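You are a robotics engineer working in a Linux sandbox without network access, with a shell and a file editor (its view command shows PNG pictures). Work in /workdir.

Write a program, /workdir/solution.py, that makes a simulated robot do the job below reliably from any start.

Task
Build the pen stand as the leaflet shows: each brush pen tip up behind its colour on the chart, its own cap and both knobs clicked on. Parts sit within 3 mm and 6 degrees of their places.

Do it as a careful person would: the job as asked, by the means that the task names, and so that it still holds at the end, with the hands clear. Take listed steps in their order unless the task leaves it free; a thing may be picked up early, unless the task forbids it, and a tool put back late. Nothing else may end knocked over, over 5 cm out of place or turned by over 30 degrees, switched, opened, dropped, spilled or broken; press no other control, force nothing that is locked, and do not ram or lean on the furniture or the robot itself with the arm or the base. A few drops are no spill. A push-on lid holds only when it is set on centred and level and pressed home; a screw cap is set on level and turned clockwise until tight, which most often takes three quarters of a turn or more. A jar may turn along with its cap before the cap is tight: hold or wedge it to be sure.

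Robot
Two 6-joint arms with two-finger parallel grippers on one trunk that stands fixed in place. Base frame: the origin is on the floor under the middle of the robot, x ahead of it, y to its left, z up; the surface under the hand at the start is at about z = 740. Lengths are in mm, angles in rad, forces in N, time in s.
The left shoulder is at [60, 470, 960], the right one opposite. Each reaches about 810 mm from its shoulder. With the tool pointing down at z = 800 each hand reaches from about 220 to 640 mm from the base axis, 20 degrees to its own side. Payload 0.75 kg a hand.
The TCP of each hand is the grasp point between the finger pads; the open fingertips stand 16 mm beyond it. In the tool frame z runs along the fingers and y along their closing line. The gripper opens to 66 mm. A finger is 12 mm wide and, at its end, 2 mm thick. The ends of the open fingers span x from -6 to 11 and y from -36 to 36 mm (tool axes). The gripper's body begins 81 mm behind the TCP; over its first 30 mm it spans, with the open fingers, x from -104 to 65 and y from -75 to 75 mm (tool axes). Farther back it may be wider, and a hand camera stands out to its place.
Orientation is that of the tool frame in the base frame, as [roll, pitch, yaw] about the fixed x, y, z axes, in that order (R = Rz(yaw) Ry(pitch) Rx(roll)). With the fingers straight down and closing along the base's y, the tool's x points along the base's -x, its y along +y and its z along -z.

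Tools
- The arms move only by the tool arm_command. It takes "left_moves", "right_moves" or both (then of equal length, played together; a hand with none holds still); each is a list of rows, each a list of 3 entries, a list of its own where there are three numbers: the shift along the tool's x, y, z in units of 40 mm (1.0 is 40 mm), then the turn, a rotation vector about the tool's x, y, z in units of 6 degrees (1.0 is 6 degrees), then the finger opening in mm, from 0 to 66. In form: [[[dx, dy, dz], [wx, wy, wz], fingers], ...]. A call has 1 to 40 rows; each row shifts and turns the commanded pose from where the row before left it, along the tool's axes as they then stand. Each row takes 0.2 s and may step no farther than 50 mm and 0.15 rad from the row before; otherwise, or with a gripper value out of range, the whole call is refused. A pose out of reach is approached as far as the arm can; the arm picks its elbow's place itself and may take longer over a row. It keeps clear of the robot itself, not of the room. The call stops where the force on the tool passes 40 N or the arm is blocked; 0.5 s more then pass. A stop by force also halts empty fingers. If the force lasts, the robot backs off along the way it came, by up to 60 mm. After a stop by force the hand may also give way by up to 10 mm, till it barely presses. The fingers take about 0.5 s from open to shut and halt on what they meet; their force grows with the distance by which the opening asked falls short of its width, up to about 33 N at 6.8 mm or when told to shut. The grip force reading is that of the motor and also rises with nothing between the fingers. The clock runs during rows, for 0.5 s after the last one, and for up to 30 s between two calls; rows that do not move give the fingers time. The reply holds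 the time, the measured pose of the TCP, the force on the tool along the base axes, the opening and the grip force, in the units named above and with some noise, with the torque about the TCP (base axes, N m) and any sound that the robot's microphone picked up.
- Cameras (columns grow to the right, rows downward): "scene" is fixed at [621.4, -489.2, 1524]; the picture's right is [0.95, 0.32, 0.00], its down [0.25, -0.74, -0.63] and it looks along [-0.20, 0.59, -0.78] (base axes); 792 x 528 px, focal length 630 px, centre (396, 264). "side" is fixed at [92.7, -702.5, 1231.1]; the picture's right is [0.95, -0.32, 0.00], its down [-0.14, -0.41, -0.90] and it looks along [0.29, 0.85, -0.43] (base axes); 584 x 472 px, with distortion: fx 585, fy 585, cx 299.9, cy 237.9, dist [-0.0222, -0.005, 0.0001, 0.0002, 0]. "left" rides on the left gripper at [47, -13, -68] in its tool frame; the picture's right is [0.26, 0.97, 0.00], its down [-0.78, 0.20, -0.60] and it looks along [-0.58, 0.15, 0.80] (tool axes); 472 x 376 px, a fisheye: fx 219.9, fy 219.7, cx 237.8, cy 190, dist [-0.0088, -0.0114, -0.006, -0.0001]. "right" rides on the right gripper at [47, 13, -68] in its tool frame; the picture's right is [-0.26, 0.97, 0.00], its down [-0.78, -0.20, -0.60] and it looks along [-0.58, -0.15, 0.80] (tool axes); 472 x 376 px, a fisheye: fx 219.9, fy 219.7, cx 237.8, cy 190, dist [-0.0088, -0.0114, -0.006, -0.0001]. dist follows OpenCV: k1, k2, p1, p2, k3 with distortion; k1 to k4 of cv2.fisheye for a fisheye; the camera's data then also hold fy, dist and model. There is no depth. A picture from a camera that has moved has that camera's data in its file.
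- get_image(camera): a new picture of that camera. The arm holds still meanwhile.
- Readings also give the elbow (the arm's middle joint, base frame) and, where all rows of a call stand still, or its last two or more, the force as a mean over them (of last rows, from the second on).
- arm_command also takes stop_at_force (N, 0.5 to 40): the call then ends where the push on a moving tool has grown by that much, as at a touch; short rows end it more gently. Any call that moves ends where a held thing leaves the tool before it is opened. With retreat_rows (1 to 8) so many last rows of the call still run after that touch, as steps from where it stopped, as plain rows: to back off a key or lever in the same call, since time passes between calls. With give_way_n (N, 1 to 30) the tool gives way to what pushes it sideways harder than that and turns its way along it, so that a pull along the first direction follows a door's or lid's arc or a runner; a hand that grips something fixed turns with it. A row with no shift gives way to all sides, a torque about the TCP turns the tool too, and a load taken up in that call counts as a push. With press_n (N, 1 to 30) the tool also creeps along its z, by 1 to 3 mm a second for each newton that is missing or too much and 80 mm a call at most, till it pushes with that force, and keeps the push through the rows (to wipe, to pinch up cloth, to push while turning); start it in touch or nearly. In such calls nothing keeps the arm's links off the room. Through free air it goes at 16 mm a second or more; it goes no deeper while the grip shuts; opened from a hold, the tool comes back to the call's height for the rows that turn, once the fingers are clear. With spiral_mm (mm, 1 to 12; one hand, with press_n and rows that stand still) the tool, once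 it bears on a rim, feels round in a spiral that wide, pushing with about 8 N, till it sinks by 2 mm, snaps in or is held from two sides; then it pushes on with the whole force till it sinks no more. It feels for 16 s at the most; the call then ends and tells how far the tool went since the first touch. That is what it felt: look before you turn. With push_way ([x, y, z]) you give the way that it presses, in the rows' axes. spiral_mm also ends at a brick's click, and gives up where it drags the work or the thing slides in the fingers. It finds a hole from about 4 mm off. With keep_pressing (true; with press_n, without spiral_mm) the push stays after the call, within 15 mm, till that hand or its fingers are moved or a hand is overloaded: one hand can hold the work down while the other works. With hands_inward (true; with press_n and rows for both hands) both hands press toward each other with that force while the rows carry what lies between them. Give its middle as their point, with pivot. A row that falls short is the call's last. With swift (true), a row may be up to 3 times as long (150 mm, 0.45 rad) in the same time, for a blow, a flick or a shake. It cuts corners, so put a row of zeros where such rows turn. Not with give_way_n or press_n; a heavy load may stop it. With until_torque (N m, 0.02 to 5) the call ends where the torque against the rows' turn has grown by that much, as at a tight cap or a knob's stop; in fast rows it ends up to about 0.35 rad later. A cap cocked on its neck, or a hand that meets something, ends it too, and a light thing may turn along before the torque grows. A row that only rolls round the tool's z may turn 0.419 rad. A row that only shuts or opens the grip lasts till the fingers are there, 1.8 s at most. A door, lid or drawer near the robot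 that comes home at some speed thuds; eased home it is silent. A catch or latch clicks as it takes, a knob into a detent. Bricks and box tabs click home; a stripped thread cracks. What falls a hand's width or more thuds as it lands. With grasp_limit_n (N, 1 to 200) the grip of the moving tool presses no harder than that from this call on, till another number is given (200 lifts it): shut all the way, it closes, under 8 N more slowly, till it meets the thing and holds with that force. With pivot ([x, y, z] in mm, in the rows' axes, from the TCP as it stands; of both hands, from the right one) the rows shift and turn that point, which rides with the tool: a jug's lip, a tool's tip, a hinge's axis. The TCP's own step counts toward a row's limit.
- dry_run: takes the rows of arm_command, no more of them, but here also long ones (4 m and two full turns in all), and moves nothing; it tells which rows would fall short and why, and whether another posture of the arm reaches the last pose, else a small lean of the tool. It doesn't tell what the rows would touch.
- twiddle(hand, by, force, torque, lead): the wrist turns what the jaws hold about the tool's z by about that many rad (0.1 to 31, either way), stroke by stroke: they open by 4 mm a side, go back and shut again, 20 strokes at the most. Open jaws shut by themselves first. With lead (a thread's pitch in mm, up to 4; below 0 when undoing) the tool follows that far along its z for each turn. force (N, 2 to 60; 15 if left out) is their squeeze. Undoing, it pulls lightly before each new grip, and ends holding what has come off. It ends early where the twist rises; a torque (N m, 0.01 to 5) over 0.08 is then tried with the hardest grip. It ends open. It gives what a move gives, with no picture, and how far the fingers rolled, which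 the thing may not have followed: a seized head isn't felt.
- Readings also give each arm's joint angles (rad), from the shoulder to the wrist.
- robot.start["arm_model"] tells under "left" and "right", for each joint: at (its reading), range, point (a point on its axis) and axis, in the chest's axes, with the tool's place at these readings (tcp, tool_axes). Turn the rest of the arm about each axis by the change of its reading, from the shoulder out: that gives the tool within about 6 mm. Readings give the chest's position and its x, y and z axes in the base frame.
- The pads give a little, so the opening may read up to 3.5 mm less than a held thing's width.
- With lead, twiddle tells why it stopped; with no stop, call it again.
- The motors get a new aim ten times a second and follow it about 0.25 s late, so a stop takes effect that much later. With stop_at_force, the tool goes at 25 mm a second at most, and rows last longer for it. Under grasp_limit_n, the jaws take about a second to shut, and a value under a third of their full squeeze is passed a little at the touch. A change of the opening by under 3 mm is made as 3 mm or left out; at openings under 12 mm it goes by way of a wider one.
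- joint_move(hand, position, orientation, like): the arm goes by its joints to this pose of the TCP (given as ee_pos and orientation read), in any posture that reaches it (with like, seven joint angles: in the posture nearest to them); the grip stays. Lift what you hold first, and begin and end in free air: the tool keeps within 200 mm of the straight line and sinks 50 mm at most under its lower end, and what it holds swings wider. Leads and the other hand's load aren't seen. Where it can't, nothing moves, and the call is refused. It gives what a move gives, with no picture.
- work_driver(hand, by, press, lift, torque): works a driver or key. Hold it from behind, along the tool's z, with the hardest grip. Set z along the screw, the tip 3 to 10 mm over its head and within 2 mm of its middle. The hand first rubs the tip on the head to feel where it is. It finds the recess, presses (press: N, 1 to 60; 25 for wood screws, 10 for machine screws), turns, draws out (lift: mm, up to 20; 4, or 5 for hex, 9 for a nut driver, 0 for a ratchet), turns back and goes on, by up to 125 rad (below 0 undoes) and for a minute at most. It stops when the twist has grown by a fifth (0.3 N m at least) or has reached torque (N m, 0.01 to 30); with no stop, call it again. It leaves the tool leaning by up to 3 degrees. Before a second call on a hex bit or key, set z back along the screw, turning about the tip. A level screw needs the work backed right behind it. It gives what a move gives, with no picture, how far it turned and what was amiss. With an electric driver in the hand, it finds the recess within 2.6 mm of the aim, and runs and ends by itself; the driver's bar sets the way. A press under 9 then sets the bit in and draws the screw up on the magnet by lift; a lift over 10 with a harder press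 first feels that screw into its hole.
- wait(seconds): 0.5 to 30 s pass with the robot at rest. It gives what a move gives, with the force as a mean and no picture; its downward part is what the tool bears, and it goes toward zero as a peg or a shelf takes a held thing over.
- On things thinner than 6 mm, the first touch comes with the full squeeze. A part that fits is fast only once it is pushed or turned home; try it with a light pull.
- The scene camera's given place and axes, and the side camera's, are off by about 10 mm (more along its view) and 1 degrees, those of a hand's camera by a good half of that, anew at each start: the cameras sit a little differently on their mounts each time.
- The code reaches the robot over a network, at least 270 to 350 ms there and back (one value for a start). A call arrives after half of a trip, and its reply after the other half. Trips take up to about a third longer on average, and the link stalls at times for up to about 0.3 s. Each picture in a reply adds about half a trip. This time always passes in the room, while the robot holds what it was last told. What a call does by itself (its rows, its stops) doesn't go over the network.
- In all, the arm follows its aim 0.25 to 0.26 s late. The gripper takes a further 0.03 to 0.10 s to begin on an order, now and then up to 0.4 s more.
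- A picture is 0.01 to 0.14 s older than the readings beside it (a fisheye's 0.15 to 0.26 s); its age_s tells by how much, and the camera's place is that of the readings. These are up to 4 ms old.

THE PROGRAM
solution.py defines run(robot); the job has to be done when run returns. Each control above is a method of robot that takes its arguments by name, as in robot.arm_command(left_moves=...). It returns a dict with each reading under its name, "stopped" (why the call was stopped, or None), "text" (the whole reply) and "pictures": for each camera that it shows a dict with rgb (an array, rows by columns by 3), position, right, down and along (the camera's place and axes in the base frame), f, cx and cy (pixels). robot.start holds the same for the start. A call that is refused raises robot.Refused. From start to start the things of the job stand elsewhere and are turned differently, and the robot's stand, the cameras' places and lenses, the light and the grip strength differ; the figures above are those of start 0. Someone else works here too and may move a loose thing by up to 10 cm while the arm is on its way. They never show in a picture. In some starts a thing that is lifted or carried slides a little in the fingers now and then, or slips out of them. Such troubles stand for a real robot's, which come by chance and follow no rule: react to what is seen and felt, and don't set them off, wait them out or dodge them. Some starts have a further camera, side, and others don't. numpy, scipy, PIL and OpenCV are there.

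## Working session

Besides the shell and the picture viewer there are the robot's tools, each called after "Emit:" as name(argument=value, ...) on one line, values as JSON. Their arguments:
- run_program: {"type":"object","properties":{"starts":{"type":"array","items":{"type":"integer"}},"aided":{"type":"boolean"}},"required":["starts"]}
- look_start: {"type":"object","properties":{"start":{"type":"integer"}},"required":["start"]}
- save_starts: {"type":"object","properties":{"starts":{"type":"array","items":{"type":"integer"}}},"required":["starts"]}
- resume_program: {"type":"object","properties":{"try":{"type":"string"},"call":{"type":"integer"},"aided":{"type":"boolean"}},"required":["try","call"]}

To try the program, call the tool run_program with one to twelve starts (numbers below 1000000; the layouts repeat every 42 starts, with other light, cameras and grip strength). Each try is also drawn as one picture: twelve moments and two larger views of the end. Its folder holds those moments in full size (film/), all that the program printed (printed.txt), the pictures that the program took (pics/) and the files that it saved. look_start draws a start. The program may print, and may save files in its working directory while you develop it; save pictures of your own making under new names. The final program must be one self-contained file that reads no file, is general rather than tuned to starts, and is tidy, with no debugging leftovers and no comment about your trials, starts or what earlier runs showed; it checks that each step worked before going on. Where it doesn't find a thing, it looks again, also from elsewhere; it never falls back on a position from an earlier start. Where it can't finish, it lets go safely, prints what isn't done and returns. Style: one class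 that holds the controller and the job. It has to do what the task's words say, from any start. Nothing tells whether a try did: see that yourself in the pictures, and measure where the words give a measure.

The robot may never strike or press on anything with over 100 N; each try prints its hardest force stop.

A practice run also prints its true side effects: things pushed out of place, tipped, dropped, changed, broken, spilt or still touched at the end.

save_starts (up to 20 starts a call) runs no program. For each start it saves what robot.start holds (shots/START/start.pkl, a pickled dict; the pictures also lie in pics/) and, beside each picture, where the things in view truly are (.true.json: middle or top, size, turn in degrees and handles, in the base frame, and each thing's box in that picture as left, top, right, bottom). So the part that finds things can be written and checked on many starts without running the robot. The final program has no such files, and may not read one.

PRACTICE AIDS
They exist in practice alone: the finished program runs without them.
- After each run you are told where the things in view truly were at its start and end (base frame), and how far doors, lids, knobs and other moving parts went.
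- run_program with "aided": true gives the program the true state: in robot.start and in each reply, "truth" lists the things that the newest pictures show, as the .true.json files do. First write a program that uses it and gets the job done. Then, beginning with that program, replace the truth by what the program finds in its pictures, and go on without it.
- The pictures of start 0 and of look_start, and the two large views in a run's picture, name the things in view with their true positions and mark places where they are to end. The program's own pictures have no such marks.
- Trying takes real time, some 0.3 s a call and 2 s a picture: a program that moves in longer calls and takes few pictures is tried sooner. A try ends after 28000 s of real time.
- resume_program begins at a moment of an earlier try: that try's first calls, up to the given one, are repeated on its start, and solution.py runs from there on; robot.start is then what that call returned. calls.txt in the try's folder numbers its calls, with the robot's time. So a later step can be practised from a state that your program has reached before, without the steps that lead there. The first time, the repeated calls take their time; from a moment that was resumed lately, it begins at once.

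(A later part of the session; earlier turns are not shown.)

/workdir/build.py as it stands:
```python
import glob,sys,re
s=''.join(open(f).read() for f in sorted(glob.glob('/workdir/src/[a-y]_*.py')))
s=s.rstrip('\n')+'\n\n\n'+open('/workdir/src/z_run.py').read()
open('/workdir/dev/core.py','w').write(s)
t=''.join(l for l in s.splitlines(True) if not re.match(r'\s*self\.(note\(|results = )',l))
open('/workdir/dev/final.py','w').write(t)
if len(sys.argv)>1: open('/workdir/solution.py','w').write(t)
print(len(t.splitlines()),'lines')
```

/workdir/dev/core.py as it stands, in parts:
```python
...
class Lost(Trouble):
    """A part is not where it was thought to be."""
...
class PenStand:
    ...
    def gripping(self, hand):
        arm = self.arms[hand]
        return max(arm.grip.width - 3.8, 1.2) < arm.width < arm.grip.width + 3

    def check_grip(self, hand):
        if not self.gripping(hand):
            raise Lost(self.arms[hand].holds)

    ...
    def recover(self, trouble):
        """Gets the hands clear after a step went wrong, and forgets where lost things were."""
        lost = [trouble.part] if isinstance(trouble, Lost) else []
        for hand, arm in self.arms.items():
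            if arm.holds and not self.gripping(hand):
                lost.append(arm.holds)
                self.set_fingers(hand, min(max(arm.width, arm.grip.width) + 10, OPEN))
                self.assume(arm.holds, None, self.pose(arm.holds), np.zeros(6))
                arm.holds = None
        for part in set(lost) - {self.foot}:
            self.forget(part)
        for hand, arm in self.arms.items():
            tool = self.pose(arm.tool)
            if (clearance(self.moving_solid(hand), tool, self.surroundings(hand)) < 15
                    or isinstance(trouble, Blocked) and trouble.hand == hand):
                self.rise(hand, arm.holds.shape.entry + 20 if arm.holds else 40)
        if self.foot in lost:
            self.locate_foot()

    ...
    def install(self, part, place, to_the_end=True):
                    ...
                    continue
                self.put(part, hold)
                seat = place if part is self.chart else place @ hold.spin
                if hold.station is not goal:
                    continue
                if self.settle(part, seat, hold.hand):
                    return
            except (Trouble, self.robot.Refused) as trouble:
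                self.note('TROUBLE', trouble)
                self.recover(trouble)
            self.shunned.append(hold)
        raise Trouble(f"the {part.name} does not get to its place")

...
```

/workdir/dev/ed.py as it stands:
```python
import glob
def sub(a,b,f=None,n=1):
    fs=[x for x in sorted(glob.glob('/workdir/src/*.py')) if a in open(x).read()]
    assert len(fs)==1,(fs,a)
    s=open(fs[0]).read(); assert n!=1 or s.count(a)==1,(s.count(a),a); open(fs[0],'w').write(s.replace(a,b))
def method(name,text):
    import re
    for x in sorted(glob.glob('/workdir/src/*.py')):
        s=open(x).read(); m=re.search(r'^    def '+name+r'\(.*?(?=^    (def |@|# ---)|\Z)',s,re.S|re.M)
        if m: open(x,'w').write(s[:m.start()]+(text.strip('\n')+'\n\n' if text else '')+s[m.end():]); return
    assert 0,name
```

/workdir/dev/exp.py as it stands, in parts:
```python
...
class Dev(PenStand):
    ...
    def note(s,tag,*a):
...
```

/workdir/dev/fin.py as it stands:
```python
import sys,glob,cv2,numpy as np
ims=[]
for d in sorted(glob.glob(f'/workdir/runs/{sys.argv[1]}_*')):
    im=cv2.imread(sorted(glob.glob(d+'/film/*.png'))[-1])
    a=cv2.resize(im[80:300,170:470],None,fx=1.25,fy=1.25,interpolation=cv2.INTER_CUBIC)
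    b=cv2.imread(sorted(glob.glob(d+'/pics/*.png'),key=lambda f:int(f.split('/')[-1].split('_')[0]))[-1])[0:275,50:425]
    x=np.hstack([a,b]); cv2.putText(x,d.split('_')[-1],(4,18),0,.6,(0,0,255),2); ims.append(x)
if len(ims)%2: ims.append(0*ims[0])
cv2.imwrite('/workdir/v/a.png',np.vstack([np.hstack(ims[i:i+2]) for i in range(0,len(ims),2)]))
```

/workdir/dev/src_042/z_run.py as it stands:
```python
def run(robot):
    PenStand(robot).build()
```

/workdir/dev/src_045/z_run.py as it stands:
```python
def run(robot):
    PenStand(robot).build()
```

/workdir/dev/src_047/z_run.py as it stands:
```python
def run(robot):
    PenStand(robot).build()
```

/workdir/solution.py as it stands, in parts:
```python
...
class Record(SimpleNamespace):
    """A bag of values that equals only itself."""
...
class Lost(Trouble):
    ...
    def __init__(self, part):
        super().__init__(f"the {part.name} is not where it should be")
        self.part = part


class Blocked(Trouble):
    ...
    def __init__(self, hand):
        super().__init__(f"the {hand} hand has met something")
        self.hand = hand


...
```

Emit:
run_program(starts=[200,201,202,203,204,205,206,207,208,209])

```text
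start 200: the program ran to its end; ended at 1337 s after 730 calls; force stops 0; side effects: none; picture: runs/047_start200/film.png
truly, at the start (base frame, mm): pen stand foot middle [517.0, 131.0, 752.0], turned -85.0 degrees; pillar middle [628.0, -172.0, 776.0], turned 128.0 degrees; pillar middle [502.0, -51.0, 776.0], turned 96.0 degrees; pen deck middle [407.0, -40.0, 756.0], turned -90.0 degrees; colour chart middle [612.0, 214.0, 765.0], turned -86.0 degrees; red brush pen middle [339.0, 296.0, 759.0], turned -97.0 degrees; orange brush pen middle [352.0, 403.0, 759.0], turned -97.0 degrees; yellow brush pen middle [329.0, 224.0, 759.0], turned -97.0 degrees; green brush pen middle [348.0, 367.0, 759.0], turned -97.0 degrees; blue brush pen middle [357.0, 438.0, 759.0], turned -97.0 degrees; purple brush pen middle [334.0, 259.0, 759.0], turned -97.0 degrees; pink brush pen middle [343.0, 331.0, 759.0], turned -97.0 degrees; pillar knob middle [486.0, -132.0, 765.0], turned -72.0 degrees; pillar knob middle [504.0, -189.0, 765.0], turned -72.0 degrees; red brush pen cap middle [333.0, 76.0, 768.0], turned -96.0 degrees; orange brush pen cap middle [321.0, -43.0, 768.0], turned -96.0 degrees
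truly, at the end (base frame, mm): pen stand foot middle [517.0, 131.0, 752.0], turned -85.0 degrees; pillar middle [536.0, 2.0, 787.0], turned 175.0 degrees; pillar middle [513.0, 262.0, 787.0], turned 40.0 degrees; pen deck middle [524.0, 132.0, 808.0], turned -85.0 degrees; colour chart middle [491.0, 129.0, 770.0], turned -85.0 degrees; red brush pen middle [516.0, 227.0, 818.0], turned -179.0 degrees; orange brush pen middle [519.0, 196.0, 818.0], turned -66.0 degrees; yellow brush pen middle [522.0, 163.0, 818.0], turned -76.0 degrees; green brush pen middle [525.0, 132.0, 818.0], turned -82.0 degrees; blue brush pen middle [527.0, 100.0, 818.0], turned -74.0 degrees; purple brush pen middle [531.0, 68.0, 818.0], turned -95.0 degrees; pink brush pen middle [534.0, 35.0, 818.0], turned -96.0 degrees; pillar knob middle [513.0, 262.0, 821.0], turned -23.0 degrees; pillar knob middle [536.0, 2.0, 821.0], turned -27.0 degrees; red brush pen cap middle [516.0, 227.0, 878.0], turned -78.0 degrees; orange brush pen cap middle [519.0, 196.0, 878.0], turned -96.0 degrees
The pen stand is built.

start 201: the program ran to its end; ended at 1421 s after 684 calls; force stops 0; side effects: none; picture: runs/047_start201/film.png
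truly, at the start (base frame, mm): pen stand foot middle [404.0, -11.0, 752.0], turned -89.0 degrees; pillar middle [658.0, -211.0, 776.0], turned 51.0 degrees; pillar middle [518.0, -2.0, 776.0], turned -139.0 degrees; pen deck middle [320.0, -161.0, 756.0], turned -91.0 degrees; colour chart middle [503.0, 156.0, 765.0], turned -90.0 degrees; red brush pen middle [268.0, 130.0, 759.0], turned -93.0 degrees; orange brush pen middle [273.0, 238.0, 759.0], turned -93.0 degrees; yellow brush pen middle [264.0, 57.0, 759.0], turned -93.0 degrees; green brush pen middle [271.0, 202.0, 759.0], turned -93.0 degrees; blue brush pen middle [275.0, 273.0, 759.0], turned -93.0 degrees; purple brush pen middle [266.0, 93.0, 759.0], turned -93.0 degrees; pink brush pen middle [269.0, 165.0, 759.0], turned -93.0 degrees; pillar knob middle [396.0, -287.0, 765.0], turned -71.0 degrees; pillar knob middle [415.0, -344.0, 765.0], turned -71.0 degrees; red brush pen cap middle [233.0, -170.0, 768.0], turned -88.0 degrees; orange brush pen cap middle [237.0, -290.0, 768.0], turned -88.0 degrees
truly, at the end (base frame, mm): pen stand foot middle [405.0, -11.0, 752.0], turned -89.0 degrees; pillar middle [416.0, -141.0, 787.0], turned 99.0 degrees; pillar middle [409.0, 119.0, 787.0], turned -76.0 degrees; pen deck middle [412.0, -11.0, 808.0], turned -89.0 degrees; colour chart middle [379.0, -12.0, 770.0], turned -89.0 degrees; red brush pen middle [411.0, 86.0, 818.0], turned 174.0 degrees; orange brush pen middle [411.0, 53.0, 818.0], turned -78.0 degrees; yellow brush pen middle [411.0, 21.0, 818.0], turned -66.0 degrees; green brush pen middle [413.0, -10.0, 818.0], turned -81.0 degrees; blue brush pen middle [413.0, -43.0, 818.0], turned -79.0 degrees; purple brush pen middle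 [414.0, -75.0, 818.0], turned -92.0 degrees; pink brush pen middle [414.0, -106.0, 818.0], turned -77.0 degrees; pillar knob middle [409.0, 119.0, 821.0], turned 51.0 degrees; pillar knob middle [416.0, -141.0, 821.0], turned -23.0 degrees; red brush pen cap middle [411.0, 86.0, 878.0], turned 155.0 degrees; orange brush pen cap middle [411.0, 53.0, 878.0], turned -175.0 degrees
The pen stand is built.

start 202: the program ran to its end; ended at 1511 s after 778 calls; force stops 0; side effects: none; picture: runs/047_start202/film.png
truly, at the start (base frame, mm): pen stand foot middle [518.0, -40.0, 752.0], turned -86.0 degrees; pillar middle [714.0, -308.0, 776.0], turned 144.0 degrees; pillar middle [491.0, -266.0, 776.0], turned 123.0 degrees; pen deck middle [415.0, -264.0, 756.0], turned -92.0 degrees; colour chart middle [631.0, 143.0, 765.0], turned -83.0 degrees; red brush pen middle [370.0, 74.0, 759.0], turned -103.0 degrees; orange brush pen middle [394.0, 180.0, 759.0], turned -103.0 degrees; yellow brush pen middle [354.0, 3.0, 759.0], turned -103.0 degrees; green brush pen middle [386.0, 144.0, 759.0], turned -103.0 degrees; blue brush pen middle [402.0, 214.0, 759.0], turned -103.0 degrees; purple brush pen middle [362.0, 38.0, 759.0], turned -103.0 degrees; pink brush pen middle [378.0, 108.0, 759.0], turned -103.0 degrees; pillar knob middle [489.0, -350.0, 765.0], turned -75.0 degrees; pillar knob middle [504.0, -408.0, 765.0], turned -75.0 degrees; red brush pen cap middle [325.0, -262.0, 768.0], turned -94.0 degrees; orange brush pen cap middle [318.0, -382.0, 768.0], turned -94.0 degrees
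truly, at the end (base frame, mm): pen stand foot middle [513.0, -44.0, 752.0], turned -84.0 degrees; pillar middle [534.0, -173.0, 787.0], turned 80.0 degrees; pillar middle [507.0, 86.0, 787.0], turned 41.0 degrees; pen deck middle [520.0, -44.0, 808.0], turned 96.0 degrees; colour chart middle [487.0, -47.0, 770.0], turned -84.0 degrees; red brush pen middle [511.0, 52.0, 818.0], turned -98.0 degrees; orange brush pen middle [514.0, 21.0, 818.0], turned -90.0 degrees; yellow brush pen middle [518.0, -12.0, 818.0], turned -117.0 degrees; green brush pen middle [521.0, -44.0, 818.0], turned -91.0 degrees; blue brush pen middle [524.0, -76.0, 818.0], turned -110.0 degrees; purple brush pen middle [527.0, -107.0, 819.0], turned -111.0 degrees; pink brush pen middle [531.0, -139.0, 818.0], turned -140.0 degrees; pillar knob middle [507.0, 86.0, 821.0], turned 34.0 degrees; pillar knob middle [534.0, -173.0, 821.0], turned -6.0 degrees; red brush pen cap middle [511.0, 52.0, 878.0], turned 32.0 degrees; orange brush pen cap middle [514.0, 21.0, 878.0], turned -119.0 degrees
The pen stand is built.

start 203: the program ran to its end; ended at 1451 s after 724 calls; force stops 0; side effects: none; picture: runs/047_start203/film.png
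truly, at the start (base frame, mm): pen stand foot middle [561.0, -52.0, 752.0], turned -94.0 degrees; pillar middle [500.0, -382.0, 776.0], turned 158.0 degrees; pillar middle [511.0, -236.0, 776.0], turned -172.0 degrees; pen deck middle [441.0, -197.0, 756.0], turned -91.0 degrees; colour chart middle [648.0, 102.0, 765.0], turned -93.0 degrees; red brush pen middle [384.0, 74.0, 759.0], turned -95.0 degrees; orange brush pen middle [393.0, 182.0, 759.0], turned -95.0 degrees; yellow brush pen middle [378.0, 1.0, 759.0], turned -95.0 degrees; green brush pen middle [390.0, 146.0, 759.0], turned -95.0 degrees; blue brush pen middle [396.0, 217.0, 759.0], turned -95.0 degrees; purple brush pen middle [381.0, 37.0, 759.0], turned -95.0 degrees; pink brush pen middle [387.0, 109.0, 759.0], turned -95.0 degrees; pillar knob middle [563.0, -342.0, 765.0], turned -83.0 degrees; pillar knob middle [570.0, -401.0, 765.0], turned -83.0 degrees; red brush pen cap middle [356.0, -199.0, 768.0], turned -84.0 degrees; orange brush pen cap middle [317.0, -325.0, 748.0], turned -2.0 degrees
truly, at the end (base frame, mm): pen stand foot middle [561.0, -52.0, 752.0], turned -94.0 degrees; pillar middle [560.0, -182.0, 787.0], turned -128.0 degrees; pillar middle [578.0, 77.0, 787.0], turned -70.0 degrees; pen deck middle [569.0, -53.0, 808.0], turned -94.0 degrees; colour chart middle [535.0, -50.0, 770.0], turned -94.0 degrees; red brush pen middle [576.0, 44.0, 818.0], turned -100.0 degrees; orange brush pen middle [574.0, 12.0, 818.0], turned -101.0 degrees; yellow brush pen middle [571.0, -21.0, 818.0], turned -97.0 degrees; green brush pen middle [569.0, -53.0, 818.0], turned -127.0 degrees; blue brush pen middle [567.0, -85.0, 818.0], turned -117.0 degrees; purple brush pen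 middle [564.0, -116.0, 818.0], turned -114.0 degrees; pink brush pen middle [563.0, -148.0, 818.0], turned -134.0 degrees; pillar knob middle [578.0, 77.0, 821.0], turned -48.0 degrees; pillar knob middle [560.0, -182.0, 821.0], turned -10.0 degrees; red brush pen cap middle [576.0, 44.0, 878.0], turned 170.0 degrees; orange brush pen cap middle [574.0, 12.0, 878.0], turned -57.0 degrees
The pen stand is built.

start 204: the program ran to its end; ended at 1368 s after 725 calls; force stops 0; side effects: none; picture: runs/047_start204/film.png
truly, at the start (base frame, mm): pen stand foot middle [517.0, -18.0, 752.0], turned -90.0 degrees; pillar middle [584.0, -150.0, 776.0], turned -154.0 degrees; pillar middle [669.0, -217.0, 776.0], turned 174.0 degrees; pen deck middle [408.0, -238.0, 756.0], turned -84.0 degrees; colour chart middle [606.0, 107.0, 765.0], turned -84.0 degrees; red brush pen middle [367.0, 115.0, 759.0], turned -107.0 degrees; orange brush pen middle [399.0, 219.0, 759.0], turned -107.0 degrees; yellow brush pen middle [346.0, 46.0, 759.0], turned -107.0 degrees; green brush pen middle [388.0, 184.0, 759.0], turned -107.0 degrees; blue brush pen middle [409.0, 252.0, 759.0], turned -107.0 degrees; purple brush pen middle [356.0, 80.0, 759.0], turned -107.0 degrees; pink brush pen middle [377.0, 149.0, 759.0], turned -107.0 degrees; pillar knob middle [514.0, -254.0, 765.0], turned -108.0 degrees; pillar knob middle [496.0, -311.0, 765.0], turned -108.0 degrees; red brush pen cap middle [304.0, -148.0, 768.0], turned -84.0 degrees; orange brush pen cap middle [316.0, -267.0, 768.0], turned -84.0 degrees
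truly, at the end (base frame, mm): pen stand foot middle [516.0, -18.0, 752.0], turned -90.0 degrees; pillar middle [523.0, 112.0, 787.0], turned -172.0 degrees; pillar middle [525.0, -148.0, 787.0], turned -123.0 degrees; pen deck middle [524.0, -18.0, 808.0], turned 91.0 degrees; colour chart middle [491.0, -19.0, 770.0], turned -90.0 degrees; red brush pen middle [523.0, 78.0, 818.0], turned -99.0 degrees; orange brush pen middle [524.0, 46.0, 818.0], turned -84.0 degrees; yellow brush pen middle [523.0, 14.0, 818.0], turned -80.0 degrees; green brush pen middle [525.0, -18.0, 818.0], turned -82.0 degrees; blue brush pen middle [525.0, -50.0, 818.0], turned -94.0 degrees; purple brush pen middle [524.0, -83.0, 818.0], turned -101.0 degrees; pink brush pen middle [525.0, -114.0, 818.0], turned -106.0 degrees; pillar knob middle [523.0, 112.0, 821.0], turned -27.0 degrees; pillar knob middle [525.0, -148.0, 821.0], turned -60.0 degrees; red brush pen cap middle [523.0, 78.0, 878.0], turned -57.0 degrees; orange brush pen cap middle [524.0, 46.0, 878.0], turned -131.0 degrees
The pen stand is built.

start 205: the program ran to its end; ended at 1298 s after 706 calls; force stops 0; side effects: none; picture: runs/047_start205/film.png
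truly, at the start (base frame, mm): pen stand foot middle [472.0, 81.0, 752.0], turned -87.0 degrees; pillar middle [413.0, -143.0, 776.0], turned 127.0 degrees; pillar middle [496.0, -94.0, 776.0], turned -86.0 degrees; pen deck middle [357.0, -90.0, 756.0], turned -90.0 degrees; colour chart middle [570.0, 153.0, 765.0], turned -87.0 degrees; red brush pen middle [301.0, 213.0, 759.0], turned -84.0 degrees; orange brush pen middle [289.0, 320.0, 759.0], turned -84.0 degrees; yellow brush pen middle [309.0, 140.0, 759.0], turned -84.0 degrees; green brush pen middle [293.0, 284.0, 759.0], turned -84.0 degrees; blue brush pen middle [286.0, 355.0, 759.0], turned -84.0 degrees; purple brush pen middle [305.0, 176.0, 759.0], turned -84.0 degrees; pink brush pen middle [297.0, 247.0, 759.0], turned -84.0 degrees; pillar knob middle [481.0, -147.0, 765.0], turned -94.0 degrees; pillar knob middle [477.0, -207.0, 765.0], turned -94.0 degrees; red brush pen cap middle [275.0, -111.0, 768.0], turned -98.0 degrees; orange brush pen cap middle [301.0, -216.0, 748.0], turned -16.0 degrees
truly, at the end (base frame, mm): pen stand foot middle [470.0, 81.0, 752.0], turned -87.0 degrees; pillar middle [486.0, -49.0, 787.0], turned 172.0 degrees; pillar middle [470.0, 211.0, 787.0], turned -8.0 degrees; pen deck middle [478.0, 81.0, 808.0], turned -87.0 degrees; colour chart middle [444.0, 79.0, 770.0], turned -87.0 degrees; red brush pen middle [472.0, 177.0, 818.0], turned -76.0 degrees; orange brush pen middle [474.0, 145.0, 818.0], turned -78.0 degrees; yellow brush pen middle [476.0, 113.0, 818.0], turned -56.0 degrees; green brush pen middle [478.0, 81.0, 818.0], turned -66.0 degrees; blue brush pen middle [480.0, 49.0, 818.0], turned -68.0 degrees; purple brush pen middle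 [482.0, 17.0, 818.0], turned -74.0 degrees; pink brush pen middle [484.0, -15.0, 818.0], turned -74.0 degrees; pillar knob middle [470.0, 211.0, 821.0], turned 175.0 degrees; pillar knob middle [486.0, -49.0, 821.0], turned -27.0 degrees; red brush pen cap middle [472.0, 177.0, 878.0], turned -56.0 degrees; orange brush pen cap middle [474.0, 145.0, 878.0], turned 109.0 degrees
The pen stand is built.

start 206: the program ran to its end; ended at 1402 s after 738 calls; force stops 0; side effects: none; picture: runs/047_start206/film.png
truly, at the start (base frame, mm): pen stand foot middle [512.0, 38.0, 752.0], turned -94.0 degrees; pillar middle [610.0, -316.0, 776.0], turned 130.0 degrees; pillar middle [369.0, -343.0, 776.0], turned -138.0 degrees; pen deck middle [393.0, -156.0, 756.0], turned -88.0 degrees; colour chart middle [607.0, 239.0, 765.0], turned -96.0 degrees; red brush pen middle [360.0, 158.0, 759.0], turned -103.0 degrees; orange brush pen middle [384.0, 263.0, 759.0], turned -103.0 degrees; yellow brush pen middle [344.0, 87.0, 759.0], turned -103.0 degrees; green brush pen middle [376.0, 228.0, 759.0], turned -103.0 degrees; blue brush pen middle [392.0, 297.0, 759.0], turned -103.0 degrees; purple brush pen middle [352.0, 122.0, 759.0], turned -103.0 degrees; pink brush pen middle [368.0, 192.0, 759.0], turned -103.0 degrees; pillar knob middle [480.0, -191.0, 765.0], turned -79.0 degrees; pillar knob middle [491.0, -250.0, 765.0], turned -79.0 degrees; red brush pen cap middle [313.0, -82.0, 768.0], turned -85.0 degrees; orange brush pen cap middle [323.0, -201.0, 768.0], turned -85.0 degrees
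truly, at the end (base frame, mm): pen stand foot middle [512.0, 39.0, 752.0], turned -94.0 degrees; pillar middle [528.0, 169.0, 787.0], turned 171.0 degrees; pillar middle [511.0, -91.0, 787.0], turned 165.0 degrees; pen deck middle [519.0, 40.0, 808.0], turned -94.0 degrees; colour chart middle [486.0, 41.0, 770.0], turned -94.0 degrees; red brush pen middle [526.0, 135.0, 818.0], turned 173.0 degrees; orange brush pen middle [524.0, 103.0, 818.0], turned -75.0 degrees; yellow brush pen middle [521.0, 71.0, 818.0], turned -66.0 degrees; green brush pen middle [519.0, 39.0, 819.0], turned -105.0 degrees; blue brush pen middle [517.0, 8.0, 818.0], turned -83.0 degrees; purple brush pen middle [515.0, -24.0, 818.0], turned -83.0 degrees; pink brush pen middle [513.0, -57.0, 818.0], turned -99.0 degrees; pillar knob middle [528.0, 169.0, 821.0], turned 6.0 degrees; pillar knob middle [511.0, -91.0, 821.0], turned -129.0 degrees; red brush pen cap middle [525.0, 135.0, 878.0], turned -57.0 degrees; orange brush pen cap middle [524.0, 103.0, 878.0], turned -85.0 degrees
The pen stand is built.

start 207: the program ran to its end; ended at 1538 s after 777 calls; force stops 0; side effects: none; picture: runs/047_start207/film.png
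truly, at the start (base frame, mm): pen stand foot middle [566.0, 120.0, 752.0], turned -88.0 degrees; pillar middle [560.0, -77.0, 776.0], turned -84.0 degrees; pillar middle [652.0, -25.0, 776.0], turned 167.0 degrees; pen deck middle [447.0, -133.0, 756.0], turned -76.0 degrees; colour chart middle [652.0, 197.0, 765.0], turned -87.0 degrees; red brush pen middle [399.0, 190.0, 759.0], turned -104.0 degrees; orange brush pen middle [425.0, 295.0, 759.0], turned -104.0 degrees; yellow brush pen middle [380.0, 120.0, 759.0], turned -104.0 degrees; green brush pen middle [416.0, 260.0, 759.0], turned -104.0 degrees; blue brush pen middle [434.0, 329.0, 759.0], turned -104.0 degrees; purple brush pen middle [389.0, 155.0, 759.0], turned -104.0 degrees; pink brush pen middle [407.0, 224.0, 759.0], turned -104.0 degrees; pillar knob middle [567.0, -180.0, 765.0], turned -70.0 degrees; pillar knob middle [587.0, -237.0, 765.0], turned -70.0 degrees; red brush pen cap middle [327.0, -80.0, 758.0], turned 112.0 degrees; orange brush pen cap middle [352.0, -208.0, 768.0], turned -87.0 degrees
truly, at the end (base frame, mm): pen stand foot middle [566.0, 120.0, 752.0], turned -88.0 degrees; pillar middle [579.0, -9.0, 787.0], turned -54.0 degrees; pillar middle [569.0, 251.0, 787.0], turned -144.0 degrees; pen deck middle [573.0, 121.0, 808.0], turned -88.0 degrees; colour chart middle [539.0, 119.0, 770.0], turned -88.0 degrees; red brush pen middle [570.0, 216.0, 818.0], turned -76.0 degrees; orange brush pen middle [572.0, 184.0, 819.0], turned -76.0 degrees; yellow brush pen middle [573.0, 152.0, 818.0], turned -55.0 degrees; green brush pen middle [574.0, 120.0, 819.0], turned -99.0 degrees; blue brush pen middle [575.0, 88.0, 819.0], turned -78.0 degrees; purple brush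 pen middle [577.0, 56.0, 819.0], turned -99.0 degrees; pink brush pen middle [577.0, 25.0, 819.0], turned -114.0 degrees; pillar knob middle [569.0, 251.0, 821.0], turned -56.0 degrees; pillar knob middle [579.0, -9.0, 821.0], turned 8.0 degrees; red brush pen cap middle [570.0, 216.0, 878.0], turned -164.0 degrees; orange brush pen cap middle [572.0, 185.0, 878.0], turned -114.0 degrees
The pen stand is built.

start 208: the program ran to its end; ended at 1316 s after 677 calls; force stops 0; side effects: none; picture: runs/047_start208/film.png
truly, at the start (base frame, mm): pen stand foot middle [471.0, 138.0, 752.0], turned -90.0 degrees; pillar middle [349.0, 84.0, 776.0], turned 172.0 degrees; pillar middle [472.0, -87.0, 776.0], turned 49.0 degrees; pen deck middle [357.0, -90.0, 756.0], turned -90.0 degrees; colour chart middle [559.0, 292.0, 765.0], turned -91.0 degrees; red brush pen middle [295.0, 219.0, 759.0], turned -87.0 degrees; orange brush pen middle [289.0, 327.0, 759.0], turned -87.0 degrees; yellow brush pen middle [299.0, 146.0, 759.0], turned -87.0 degrees; green brush pen middle [291.0, 291.0, 759.0], turned -87.0 degrees; blue brush pen middle [287.0, 362.0, 759.0], turned -87.0 degrees; purple brush pen middle [297.0, 182.0, 759.0], turned -87.0 degrees; pink brush pen middle [293.0, 254.0, 759.0], turned -87.0 degrees; pillar knob middle [512.0, -169.0, 765.0], turned -121.0 degrees; pillar knob middle [481.0, -221.0, 765.0], turned -121.0 degrees; red brush pen cap middle [262.0, -35.0, 768.0], turned -84.0 degrees; orange brush pen cap middle [275.0, -154.0, 768.0], turned -84.0 degrees
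truly, at the end (base frame, mm): pen stand foot middle [471.0, 138.0, 752.0], turned -90.0 degrees; pillar middle [478.0, 268.0, 787.0], turned -161.0 degrees; pillar middle [479.0, 8.0, 787.0], turned 16.0 degrees; pen deck middle [478.0, 137.0, 808.0], turned -90.0 degrees; colour chart middle [445.0, 137.0, 770.0], turned -90.0 degrees; red brush pen middle [479.0, 233.0, 818.0], turned -62.0 degrees; orange brush pen middle [478.0, 201.0, 818.0], turned -65.0 degrees; yellow brush pen middle [478.0, 170.0, 818.0], turned -66.0 degrees; green brush pen middle [479.0, 137.0, 818.0], turned -84.0 degrees; blue brush pen middle [479.0, 106.0, 818.0], turned -66.0 degrees; purple brush pen middle [479.0, 73.0, 818.0], turned -63.0 degrees; pink brush pen middle [479.0, 42.0, 818.0], turned -91.0 degrees; pillar knob middle [478.0, 268.0, 821.0], turned -14.0 degrees; pillar knob middle [479.0, 8.0, 821.0], turned -4.0 degrees; red brush pen cap middle [479.0, 233.0, 878.0], turned 12.0 degrees; orange brush pen cap middle [478.0, 201.0, 878.0], turned -65.0 degrees
The pen stand is built.

start 209: the program ran to its end; ended at 1337 s after 666 calls; force stops 0; side effects: none; picture: runs/047_start209/film.png
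truly, at the start (base frame, mm): pen stand foot middle [468.0, 18.0, 752.0], turned -90.0 degrees; pillar middle [292.0, -301.0, 776.0], turned 158.0 degrees; pillar middle [426.0, -298.0, 776.0], turned -64.0 degrees; pen deck middle [371.0, -123.0, 756.0], turned -85.0 degrees; colour chart middle [564.0, 177.0, 765.0], turned -86.0 degrees; red brush pen middle [340.0, 147.0, 759.0], turned -98.0 degrees; orange brush pen middle [354.0, 254.0, 759.0], turned -98.0 degrees; yellow brush pen middle [330.0, 74.0, 759.0], turned -98.0 degrees; green brush pen middle [349.0, 218.0, 759.0], turned -98.0 degrees; blue brush pen middle [359.0, 289.0, 759.0], turned -98.0 degrees; purple brush pen middle [335.0, 110.0, 759.0], turned -98.0 degrees; pink brush pen middle [344.0, 181.0, 759.0], turned -98.0 degrees; pillar knob middle [498.0, -209.0, 765.0], turned -88.0 degrees; pillar knob middle [500.0, -269.0, 765.0], turned -88.0 degrees; red brush pen cap middle [282.0, -68.0, 768.0], turned -92.0 degrees; orange brush pen cap middle [278.0, -188.0, 768.0], turned -92.0 degrees
truly, at the end (base frame, mm): pen stand foot middle [468.0, 18.0, 752.0], turned -90.0 degrees; pillar middle [476.0, -112.0, 787.0], turned 165.0 degrees; pillar middle [475.0, 148.0, 787.0], turned 50.0 degrees; pen deck middle [475.0, 18.0, 808.0], turned -90.0 degrees; colour chart middle [442.0, 18.0, 770.0], turned -90.0 degrees; red brush pen middle [476.0, 114.0, 818.0], turned 177.0 degrees; orange brush pen middle [475.0, 82.0, 818.0], turned -82.0 degrees; yellow brush pen middle [475.0, 51.0, 818.0], turned -97.0 degrees; green brush pen middle [476.0, 17.0, 818.0], turned -100.0 degrees; blue brush pen middle [476.0, -14.0, 818.0], turned -100.0 degrees; purple brush pen middle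 [476.0, -45.0, 818.0], turned -129.0 degrees; pink brush pen middle [476.0, -78.0, 818.0], turned -98.0 degrees; pillar knob middle [475.0, 148.0, 821.0], turned -118.0 degrees; pillar knob middle [476.0, -112.0, 821.0], turned -65.0 degrees; red brush pen cap middle [476.0, 114.0, 878.0], turned -47.0 degrees; orange brush pen cap middle [475.0, 82.0, 878.0], turned 147.0 degrees
The pen stand is built.
```

```bash
cd /workdir; cp solution.py dev/solution_047.py; python3 dev/fin.py 047; ls runs/047_start200; head -5 runs/047_start200/calls.txt | cut -c1-250; grep -v -E "get_image|arm_command" runs/047_start200/calls.txt | head; grep -i -E "snap|thud|click" runs/047_start200/calls.txt | head -3 | cut -c1-200
```

```text
calls.txt
film
film.png
pics
printed.txt
solution.py
1 1.5 s arm_command
2 4.0 s arm_command
3 4.2 s get_image
4 6.2 s arm_command
5 6.5 s get_image
```

View /workdir/v/a.png

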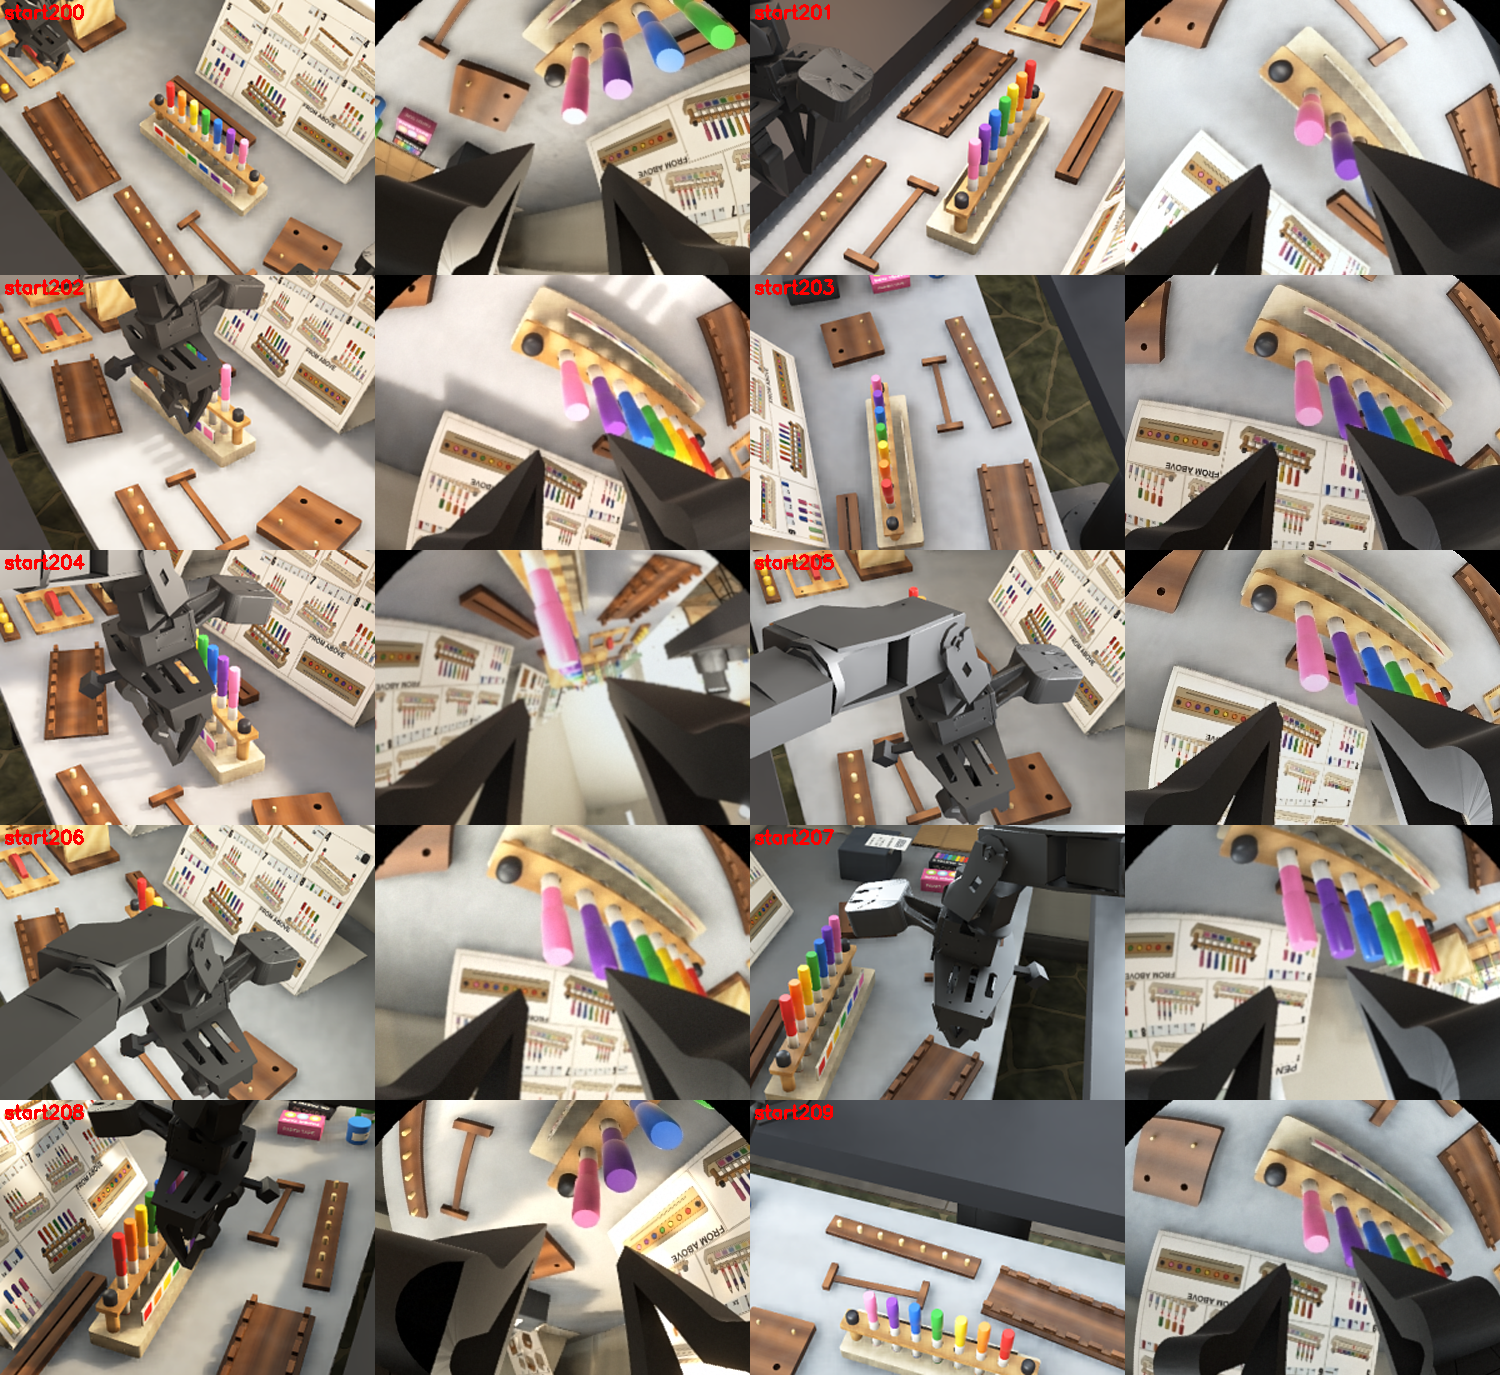

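```bash
cd /workdir && python3 - <<'EOF'
import numpy as np,re,glob
# end truth from the reply: foot(x,y,yaw), pillars, deck, chart, pens, knobs, caps
E={200:"517 131 -85|536 2 787|513 262 787|524 132 808|491 129 770|516 227 818|519 196 818|522 163 818|525 132 818|527 100 818|531 68 818|534 35 818",
201:"405 -11 -89|416 -141 787|409 119 787|412 -11 808|379 -12 770|411 86 818|411 53 818|411 21 818|413 -10 818|413 -43 818|414 -75 818|414 -106 818",
202:"513 -44 -84|534 -173 787|507 86 787|520 -44 808|487 -47 770|511 52 818|514 21 818|518 -12 818|521 -44 818|524 -76 818|527 -107 819|531 -139 818",
203:"561 -52 -94|560 -182 787|578 77 787|569 -53 808|535 -50 770|576 44 818|574 12 818|571 -21 818|569 -53 818|567 -85 818|564 -116 818|563 -148 818",
204:"516 -18 -90|525 -148 787|523 112 787|524 -18 808|491 -19 770|523 78 818|524 46 818|523 14 818|525 -18 818|525 -50 818|524 -83 818|525 -114 818",
205:"470 81 -87|486 -49 787|470 211 787|478 81 808|444 79 770|472 177 818|474 145 818|476 113 818|478 81 818|480 49 818|482 17 818|484 -15 818",
206:"512 39 -94|511 -91 787|528 169 787|519 40 808|486 41 770|526 135 818|524 103 818|521 71 818|519 39 819|517 8 818|515 -24 818|513 -57 818",
207:"566 120 -88|579 -9 787|569 251 787|573 121 808|539 119 770|570 216 818|572 184 819|573 152 818|574 120 819|575 88 819|577 56 819|577 25 819",
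208:"471 138 -90|479 8 787|478 268 787|478 137 808|445 137 770|479 233 818|478 201 818|478 170 818|479 137 818|479 106 818|479 73 818|479 42 818",
209:"468 18 -90|476 -112 787|475 148 787|475 18 808|442 18 770|476 114 818|475 82 818|475 51 818|476 17 818|476 -14 818|476 -45 818|476 -78 818"}
want=np.array([(8,-130,787),(8,130,787),(8,0,808),(-26,0,770)]+[(8,96-32*k,818.4) for k in range(7)])
for s,t in E.items():
    P=np.array([list(map(float,p.split())) for p in t.split('|')]); a=np.radians(P[0,2]+90); R=np.array([[np.cos(a),np.sin(a)],[-np.sin(a),np.cos(a)]])
    L=np.c_[(P[1:,:2]-P[0,:2])@R.T,P[1:,2]]; print(s,np.linalg.norm(L-want,axis=1).max().round(1),end='; ')
print()
for d in sorted(glob.glob('runs/04[126]_*')):
    L=open(d+'/notes.txt').read().splitlines(); last=None; bad=[]
    for l in L:
        if ' seated ' in l: last=l
        if '=== done' in l and ('cap' in l or 'knob' in l) and ' True' not in last: bad.append(l)
    print(d[5:],sum('heard: snap' in l or 'heard: click' in l for l in L),sum('thud' in l for l in L),bad,end=' | ')
EOF
grep -n "ROW_Y, SLOT_Y\|^ROW_Y\|^PEN_X\|^SLOT_Y" src/b_shapes.py; grep -n "clicked" src/e_motion.py
```

```text
200 1.3; 201 1.7; 202 1.3; 203 1.0; 204 1.4; 205 1.3; 206 1.8; 207 1.2; 208 1.5; 209 1.5; 
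041_start33 0 0 [] | 041_start40 9 0 [] | 041_start41 9 0 [] | 041_start45 2 0 [] | 041_start51 0 0 [] | 041_start52 9 0 [] | 041_start58 9 0 [] | 041_start72 9 0 [] | 042_start33 9 0 [] | 042_start43 9 0 [] | 042_start44 9 0 [] | 042_start45 9 0 [] | 042_start46 9 0 [] | 042_start47 9 0 [] | 042_start48 9 0 [] | 042_start51 9 0 [] | 046_start126 9 0 [] | 046_start137 9 0 [] | 046_start141 9 0 [] | 046_start143 9 0 [] | 046_start145 9 0 [] | 046_start149 9 0 [] | 046_start161 9 0 [] | 046_start165 9 0 [] | 205:PEN_X = 32.0 * np.arange(-3, 4)
207:ROW_Y, SLOT_Y = 8.0, -26.0
17:            self.clicked |= "snap" in heard or "click" in heard
```

View /workdir/runs/047_start204/film.png

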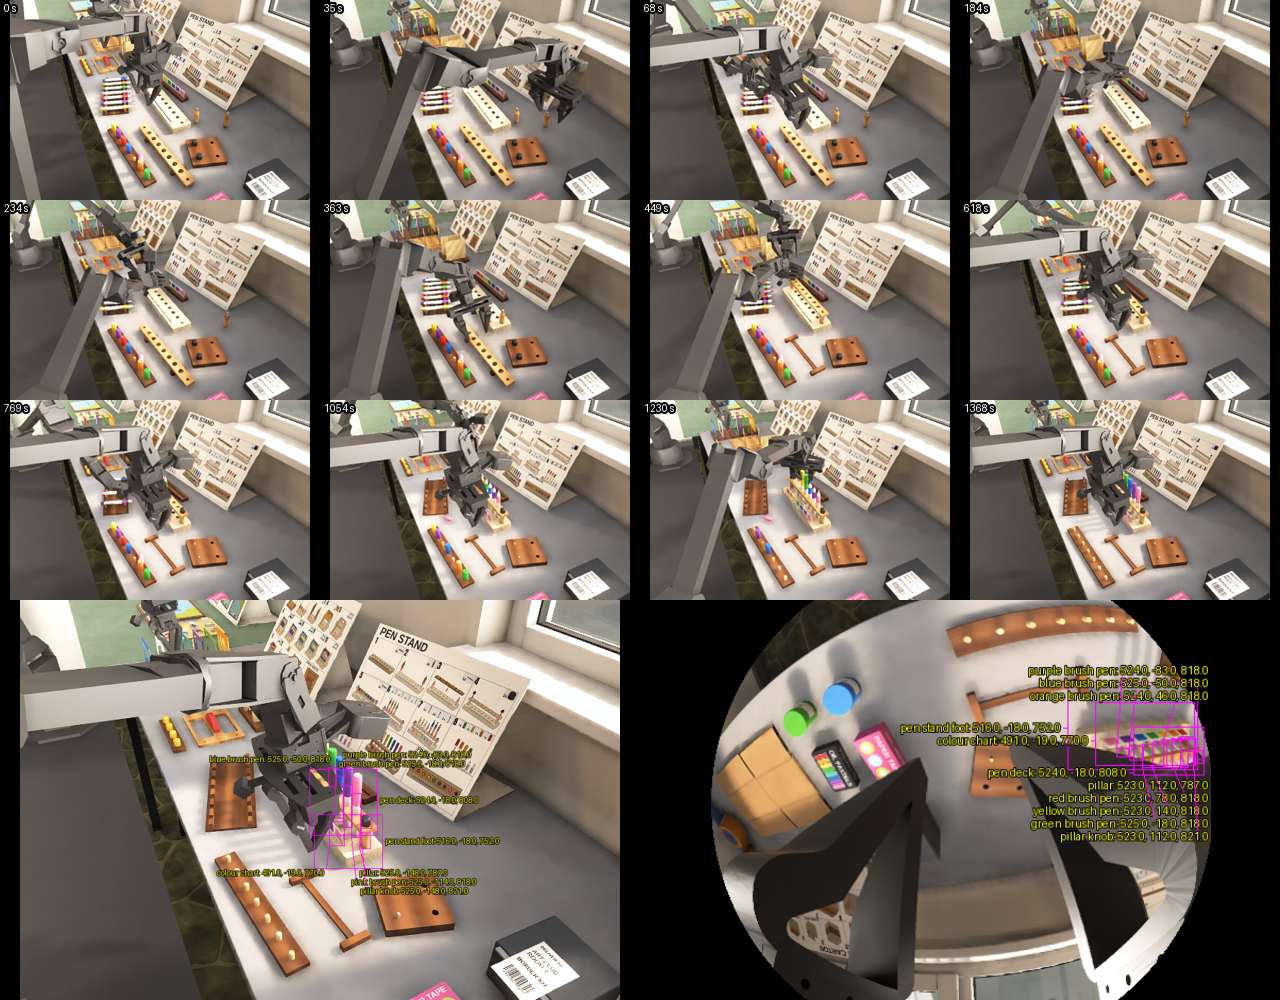

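```bash
cd /workdir && python3 - <<'EOF'
import sys; sys.path[:0]=['dev']
from ed import *
sub('''                self.note('TROUBLE', trouble)
                self.recover(trouble)
            self.shunned''','''                self.note('TROUBLE', trouble)
                self.recover(trouble)
            self.shunned''')
sub('''were."""
        lost = [trouble.part]''','''were."""
        print(f"At {self.reading['time']:.0f} s {trouble}; recovering.")
        lost = [trouble.part]''')
sub('''        if not self.gripping(hand):
            raise Lost(self.arms[hand].holds)''','''        if not self.gripping(hand):
            raise Lost(self.arms[hand].holds, "in the fingers")''')
EOF
grep -n "class Lost" -B6 -A16 src/*.py | cut -d- -f3-; sed -n 1,32p src/e_motion.py
```

```text
class Trouble(Exception):
    """A step did not work out."""


src/a_geometry.py:39:class Lost(Trouble):
    """A part is not where it was thought to be."""

    def __init__(self, part):
        super().__init__(f"the {part.name} is not where it should be")
        self.part = part


class Blocked(Trouble):
    """A hand has met something on its way."""

    def __init__(self, hand):
        super().__init__(f"the {hand} hand has met something")
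        self.hand = hand


# ---------------------------------------------------------------- poses
    # ------------------------------------------------------------ moving

    def order(self, hand, aims, pace=35.0, **options):
        """Leads the motors' aim through joint angles. Gives why it stopped, if it did."""
        arm = self.arms[hand]
        rows, trail = [], [arm.aim]
        for aim in aims:
            for q in subdivided(hand, trail[-1], aim, pace):
                step = between(forward(hand, trail[-1]), forward(hand, q))
                rows.append([list(step[:3] / 40), list(np.degrees(step[3:]) / 6), arm.opening])
                trail.append(q)
        for first in range(0, len(rows), 40):
            self.reading = self.robot.arm_command(**{hand + "_moves": rows[first:first + 40]},
                                                  **options)
            self.adopt(self.reading)
            heard = str(self.reading.get("heard"))
            self.clicked |= "snap" in heard or "click" in heard
            if self.reading["stopped"] or "press_n" in options:
                arm.aim, arm.more_play = arm.q, 0.5 * arm.more_play
                return self.reading["stopped"]
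        arm.aim = trail[-1]
        return None

    def aims(self, hand, path):
        """Aims past each of these true joint angles by what sag and friction take.

        Also gives the way that each joint turns last.
        """
        arm = self.arms[hand]
        q, aims, way = arm.q, [], np.zeros(6)
        for goal in path:
            change, q = goal - arm.offsets - q, goal - arm.offsets
```

```bash
cd /workdir && python3 - <<'EOF'
import sys; sys.path[:0]=['dev']
from ed import *
sub('''    def __init__(self, part):
        super().__init__(f"the {part.name} is not where it should be")''','''    def __init__(self, part, where="where it should be"):
        super().__init__(f"the {part.name} is not {where}")''')
EOF
python3 build.py 1 && awk 'length>100' solution.py; diff dev/solution_047.py solution.py; python3 -c "
import solution as s
print(s.Lost(s.Record(name='cap'),'in the fingers'))"; grep -n "self.reading =" solution.py
```

```text
2286 lines
42,43c42,43
<     def __init__(self, part):
<         super().__init__(f"the {part.name} is not where it should be")
---
>     def __init__(self, part, where="where it should be"):
>         super().__init__(f"the {part.name} is not {where}")
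1681c1681
<             raise Lost(self.arms[hand].holds)
---
>             raise Lost(self.arms[hand].holds, "in the fingers")
2056a2057
>         print(f"At {self.reading['time']:.0f} s {trouble}; recovering.")
the cap is not in the fingers
1056:            self.reading = self.robot.arm_command(**{hand + "_moves": rows[first:first + 40]},
1143:        self.reading = self.robot.joint_move(
```

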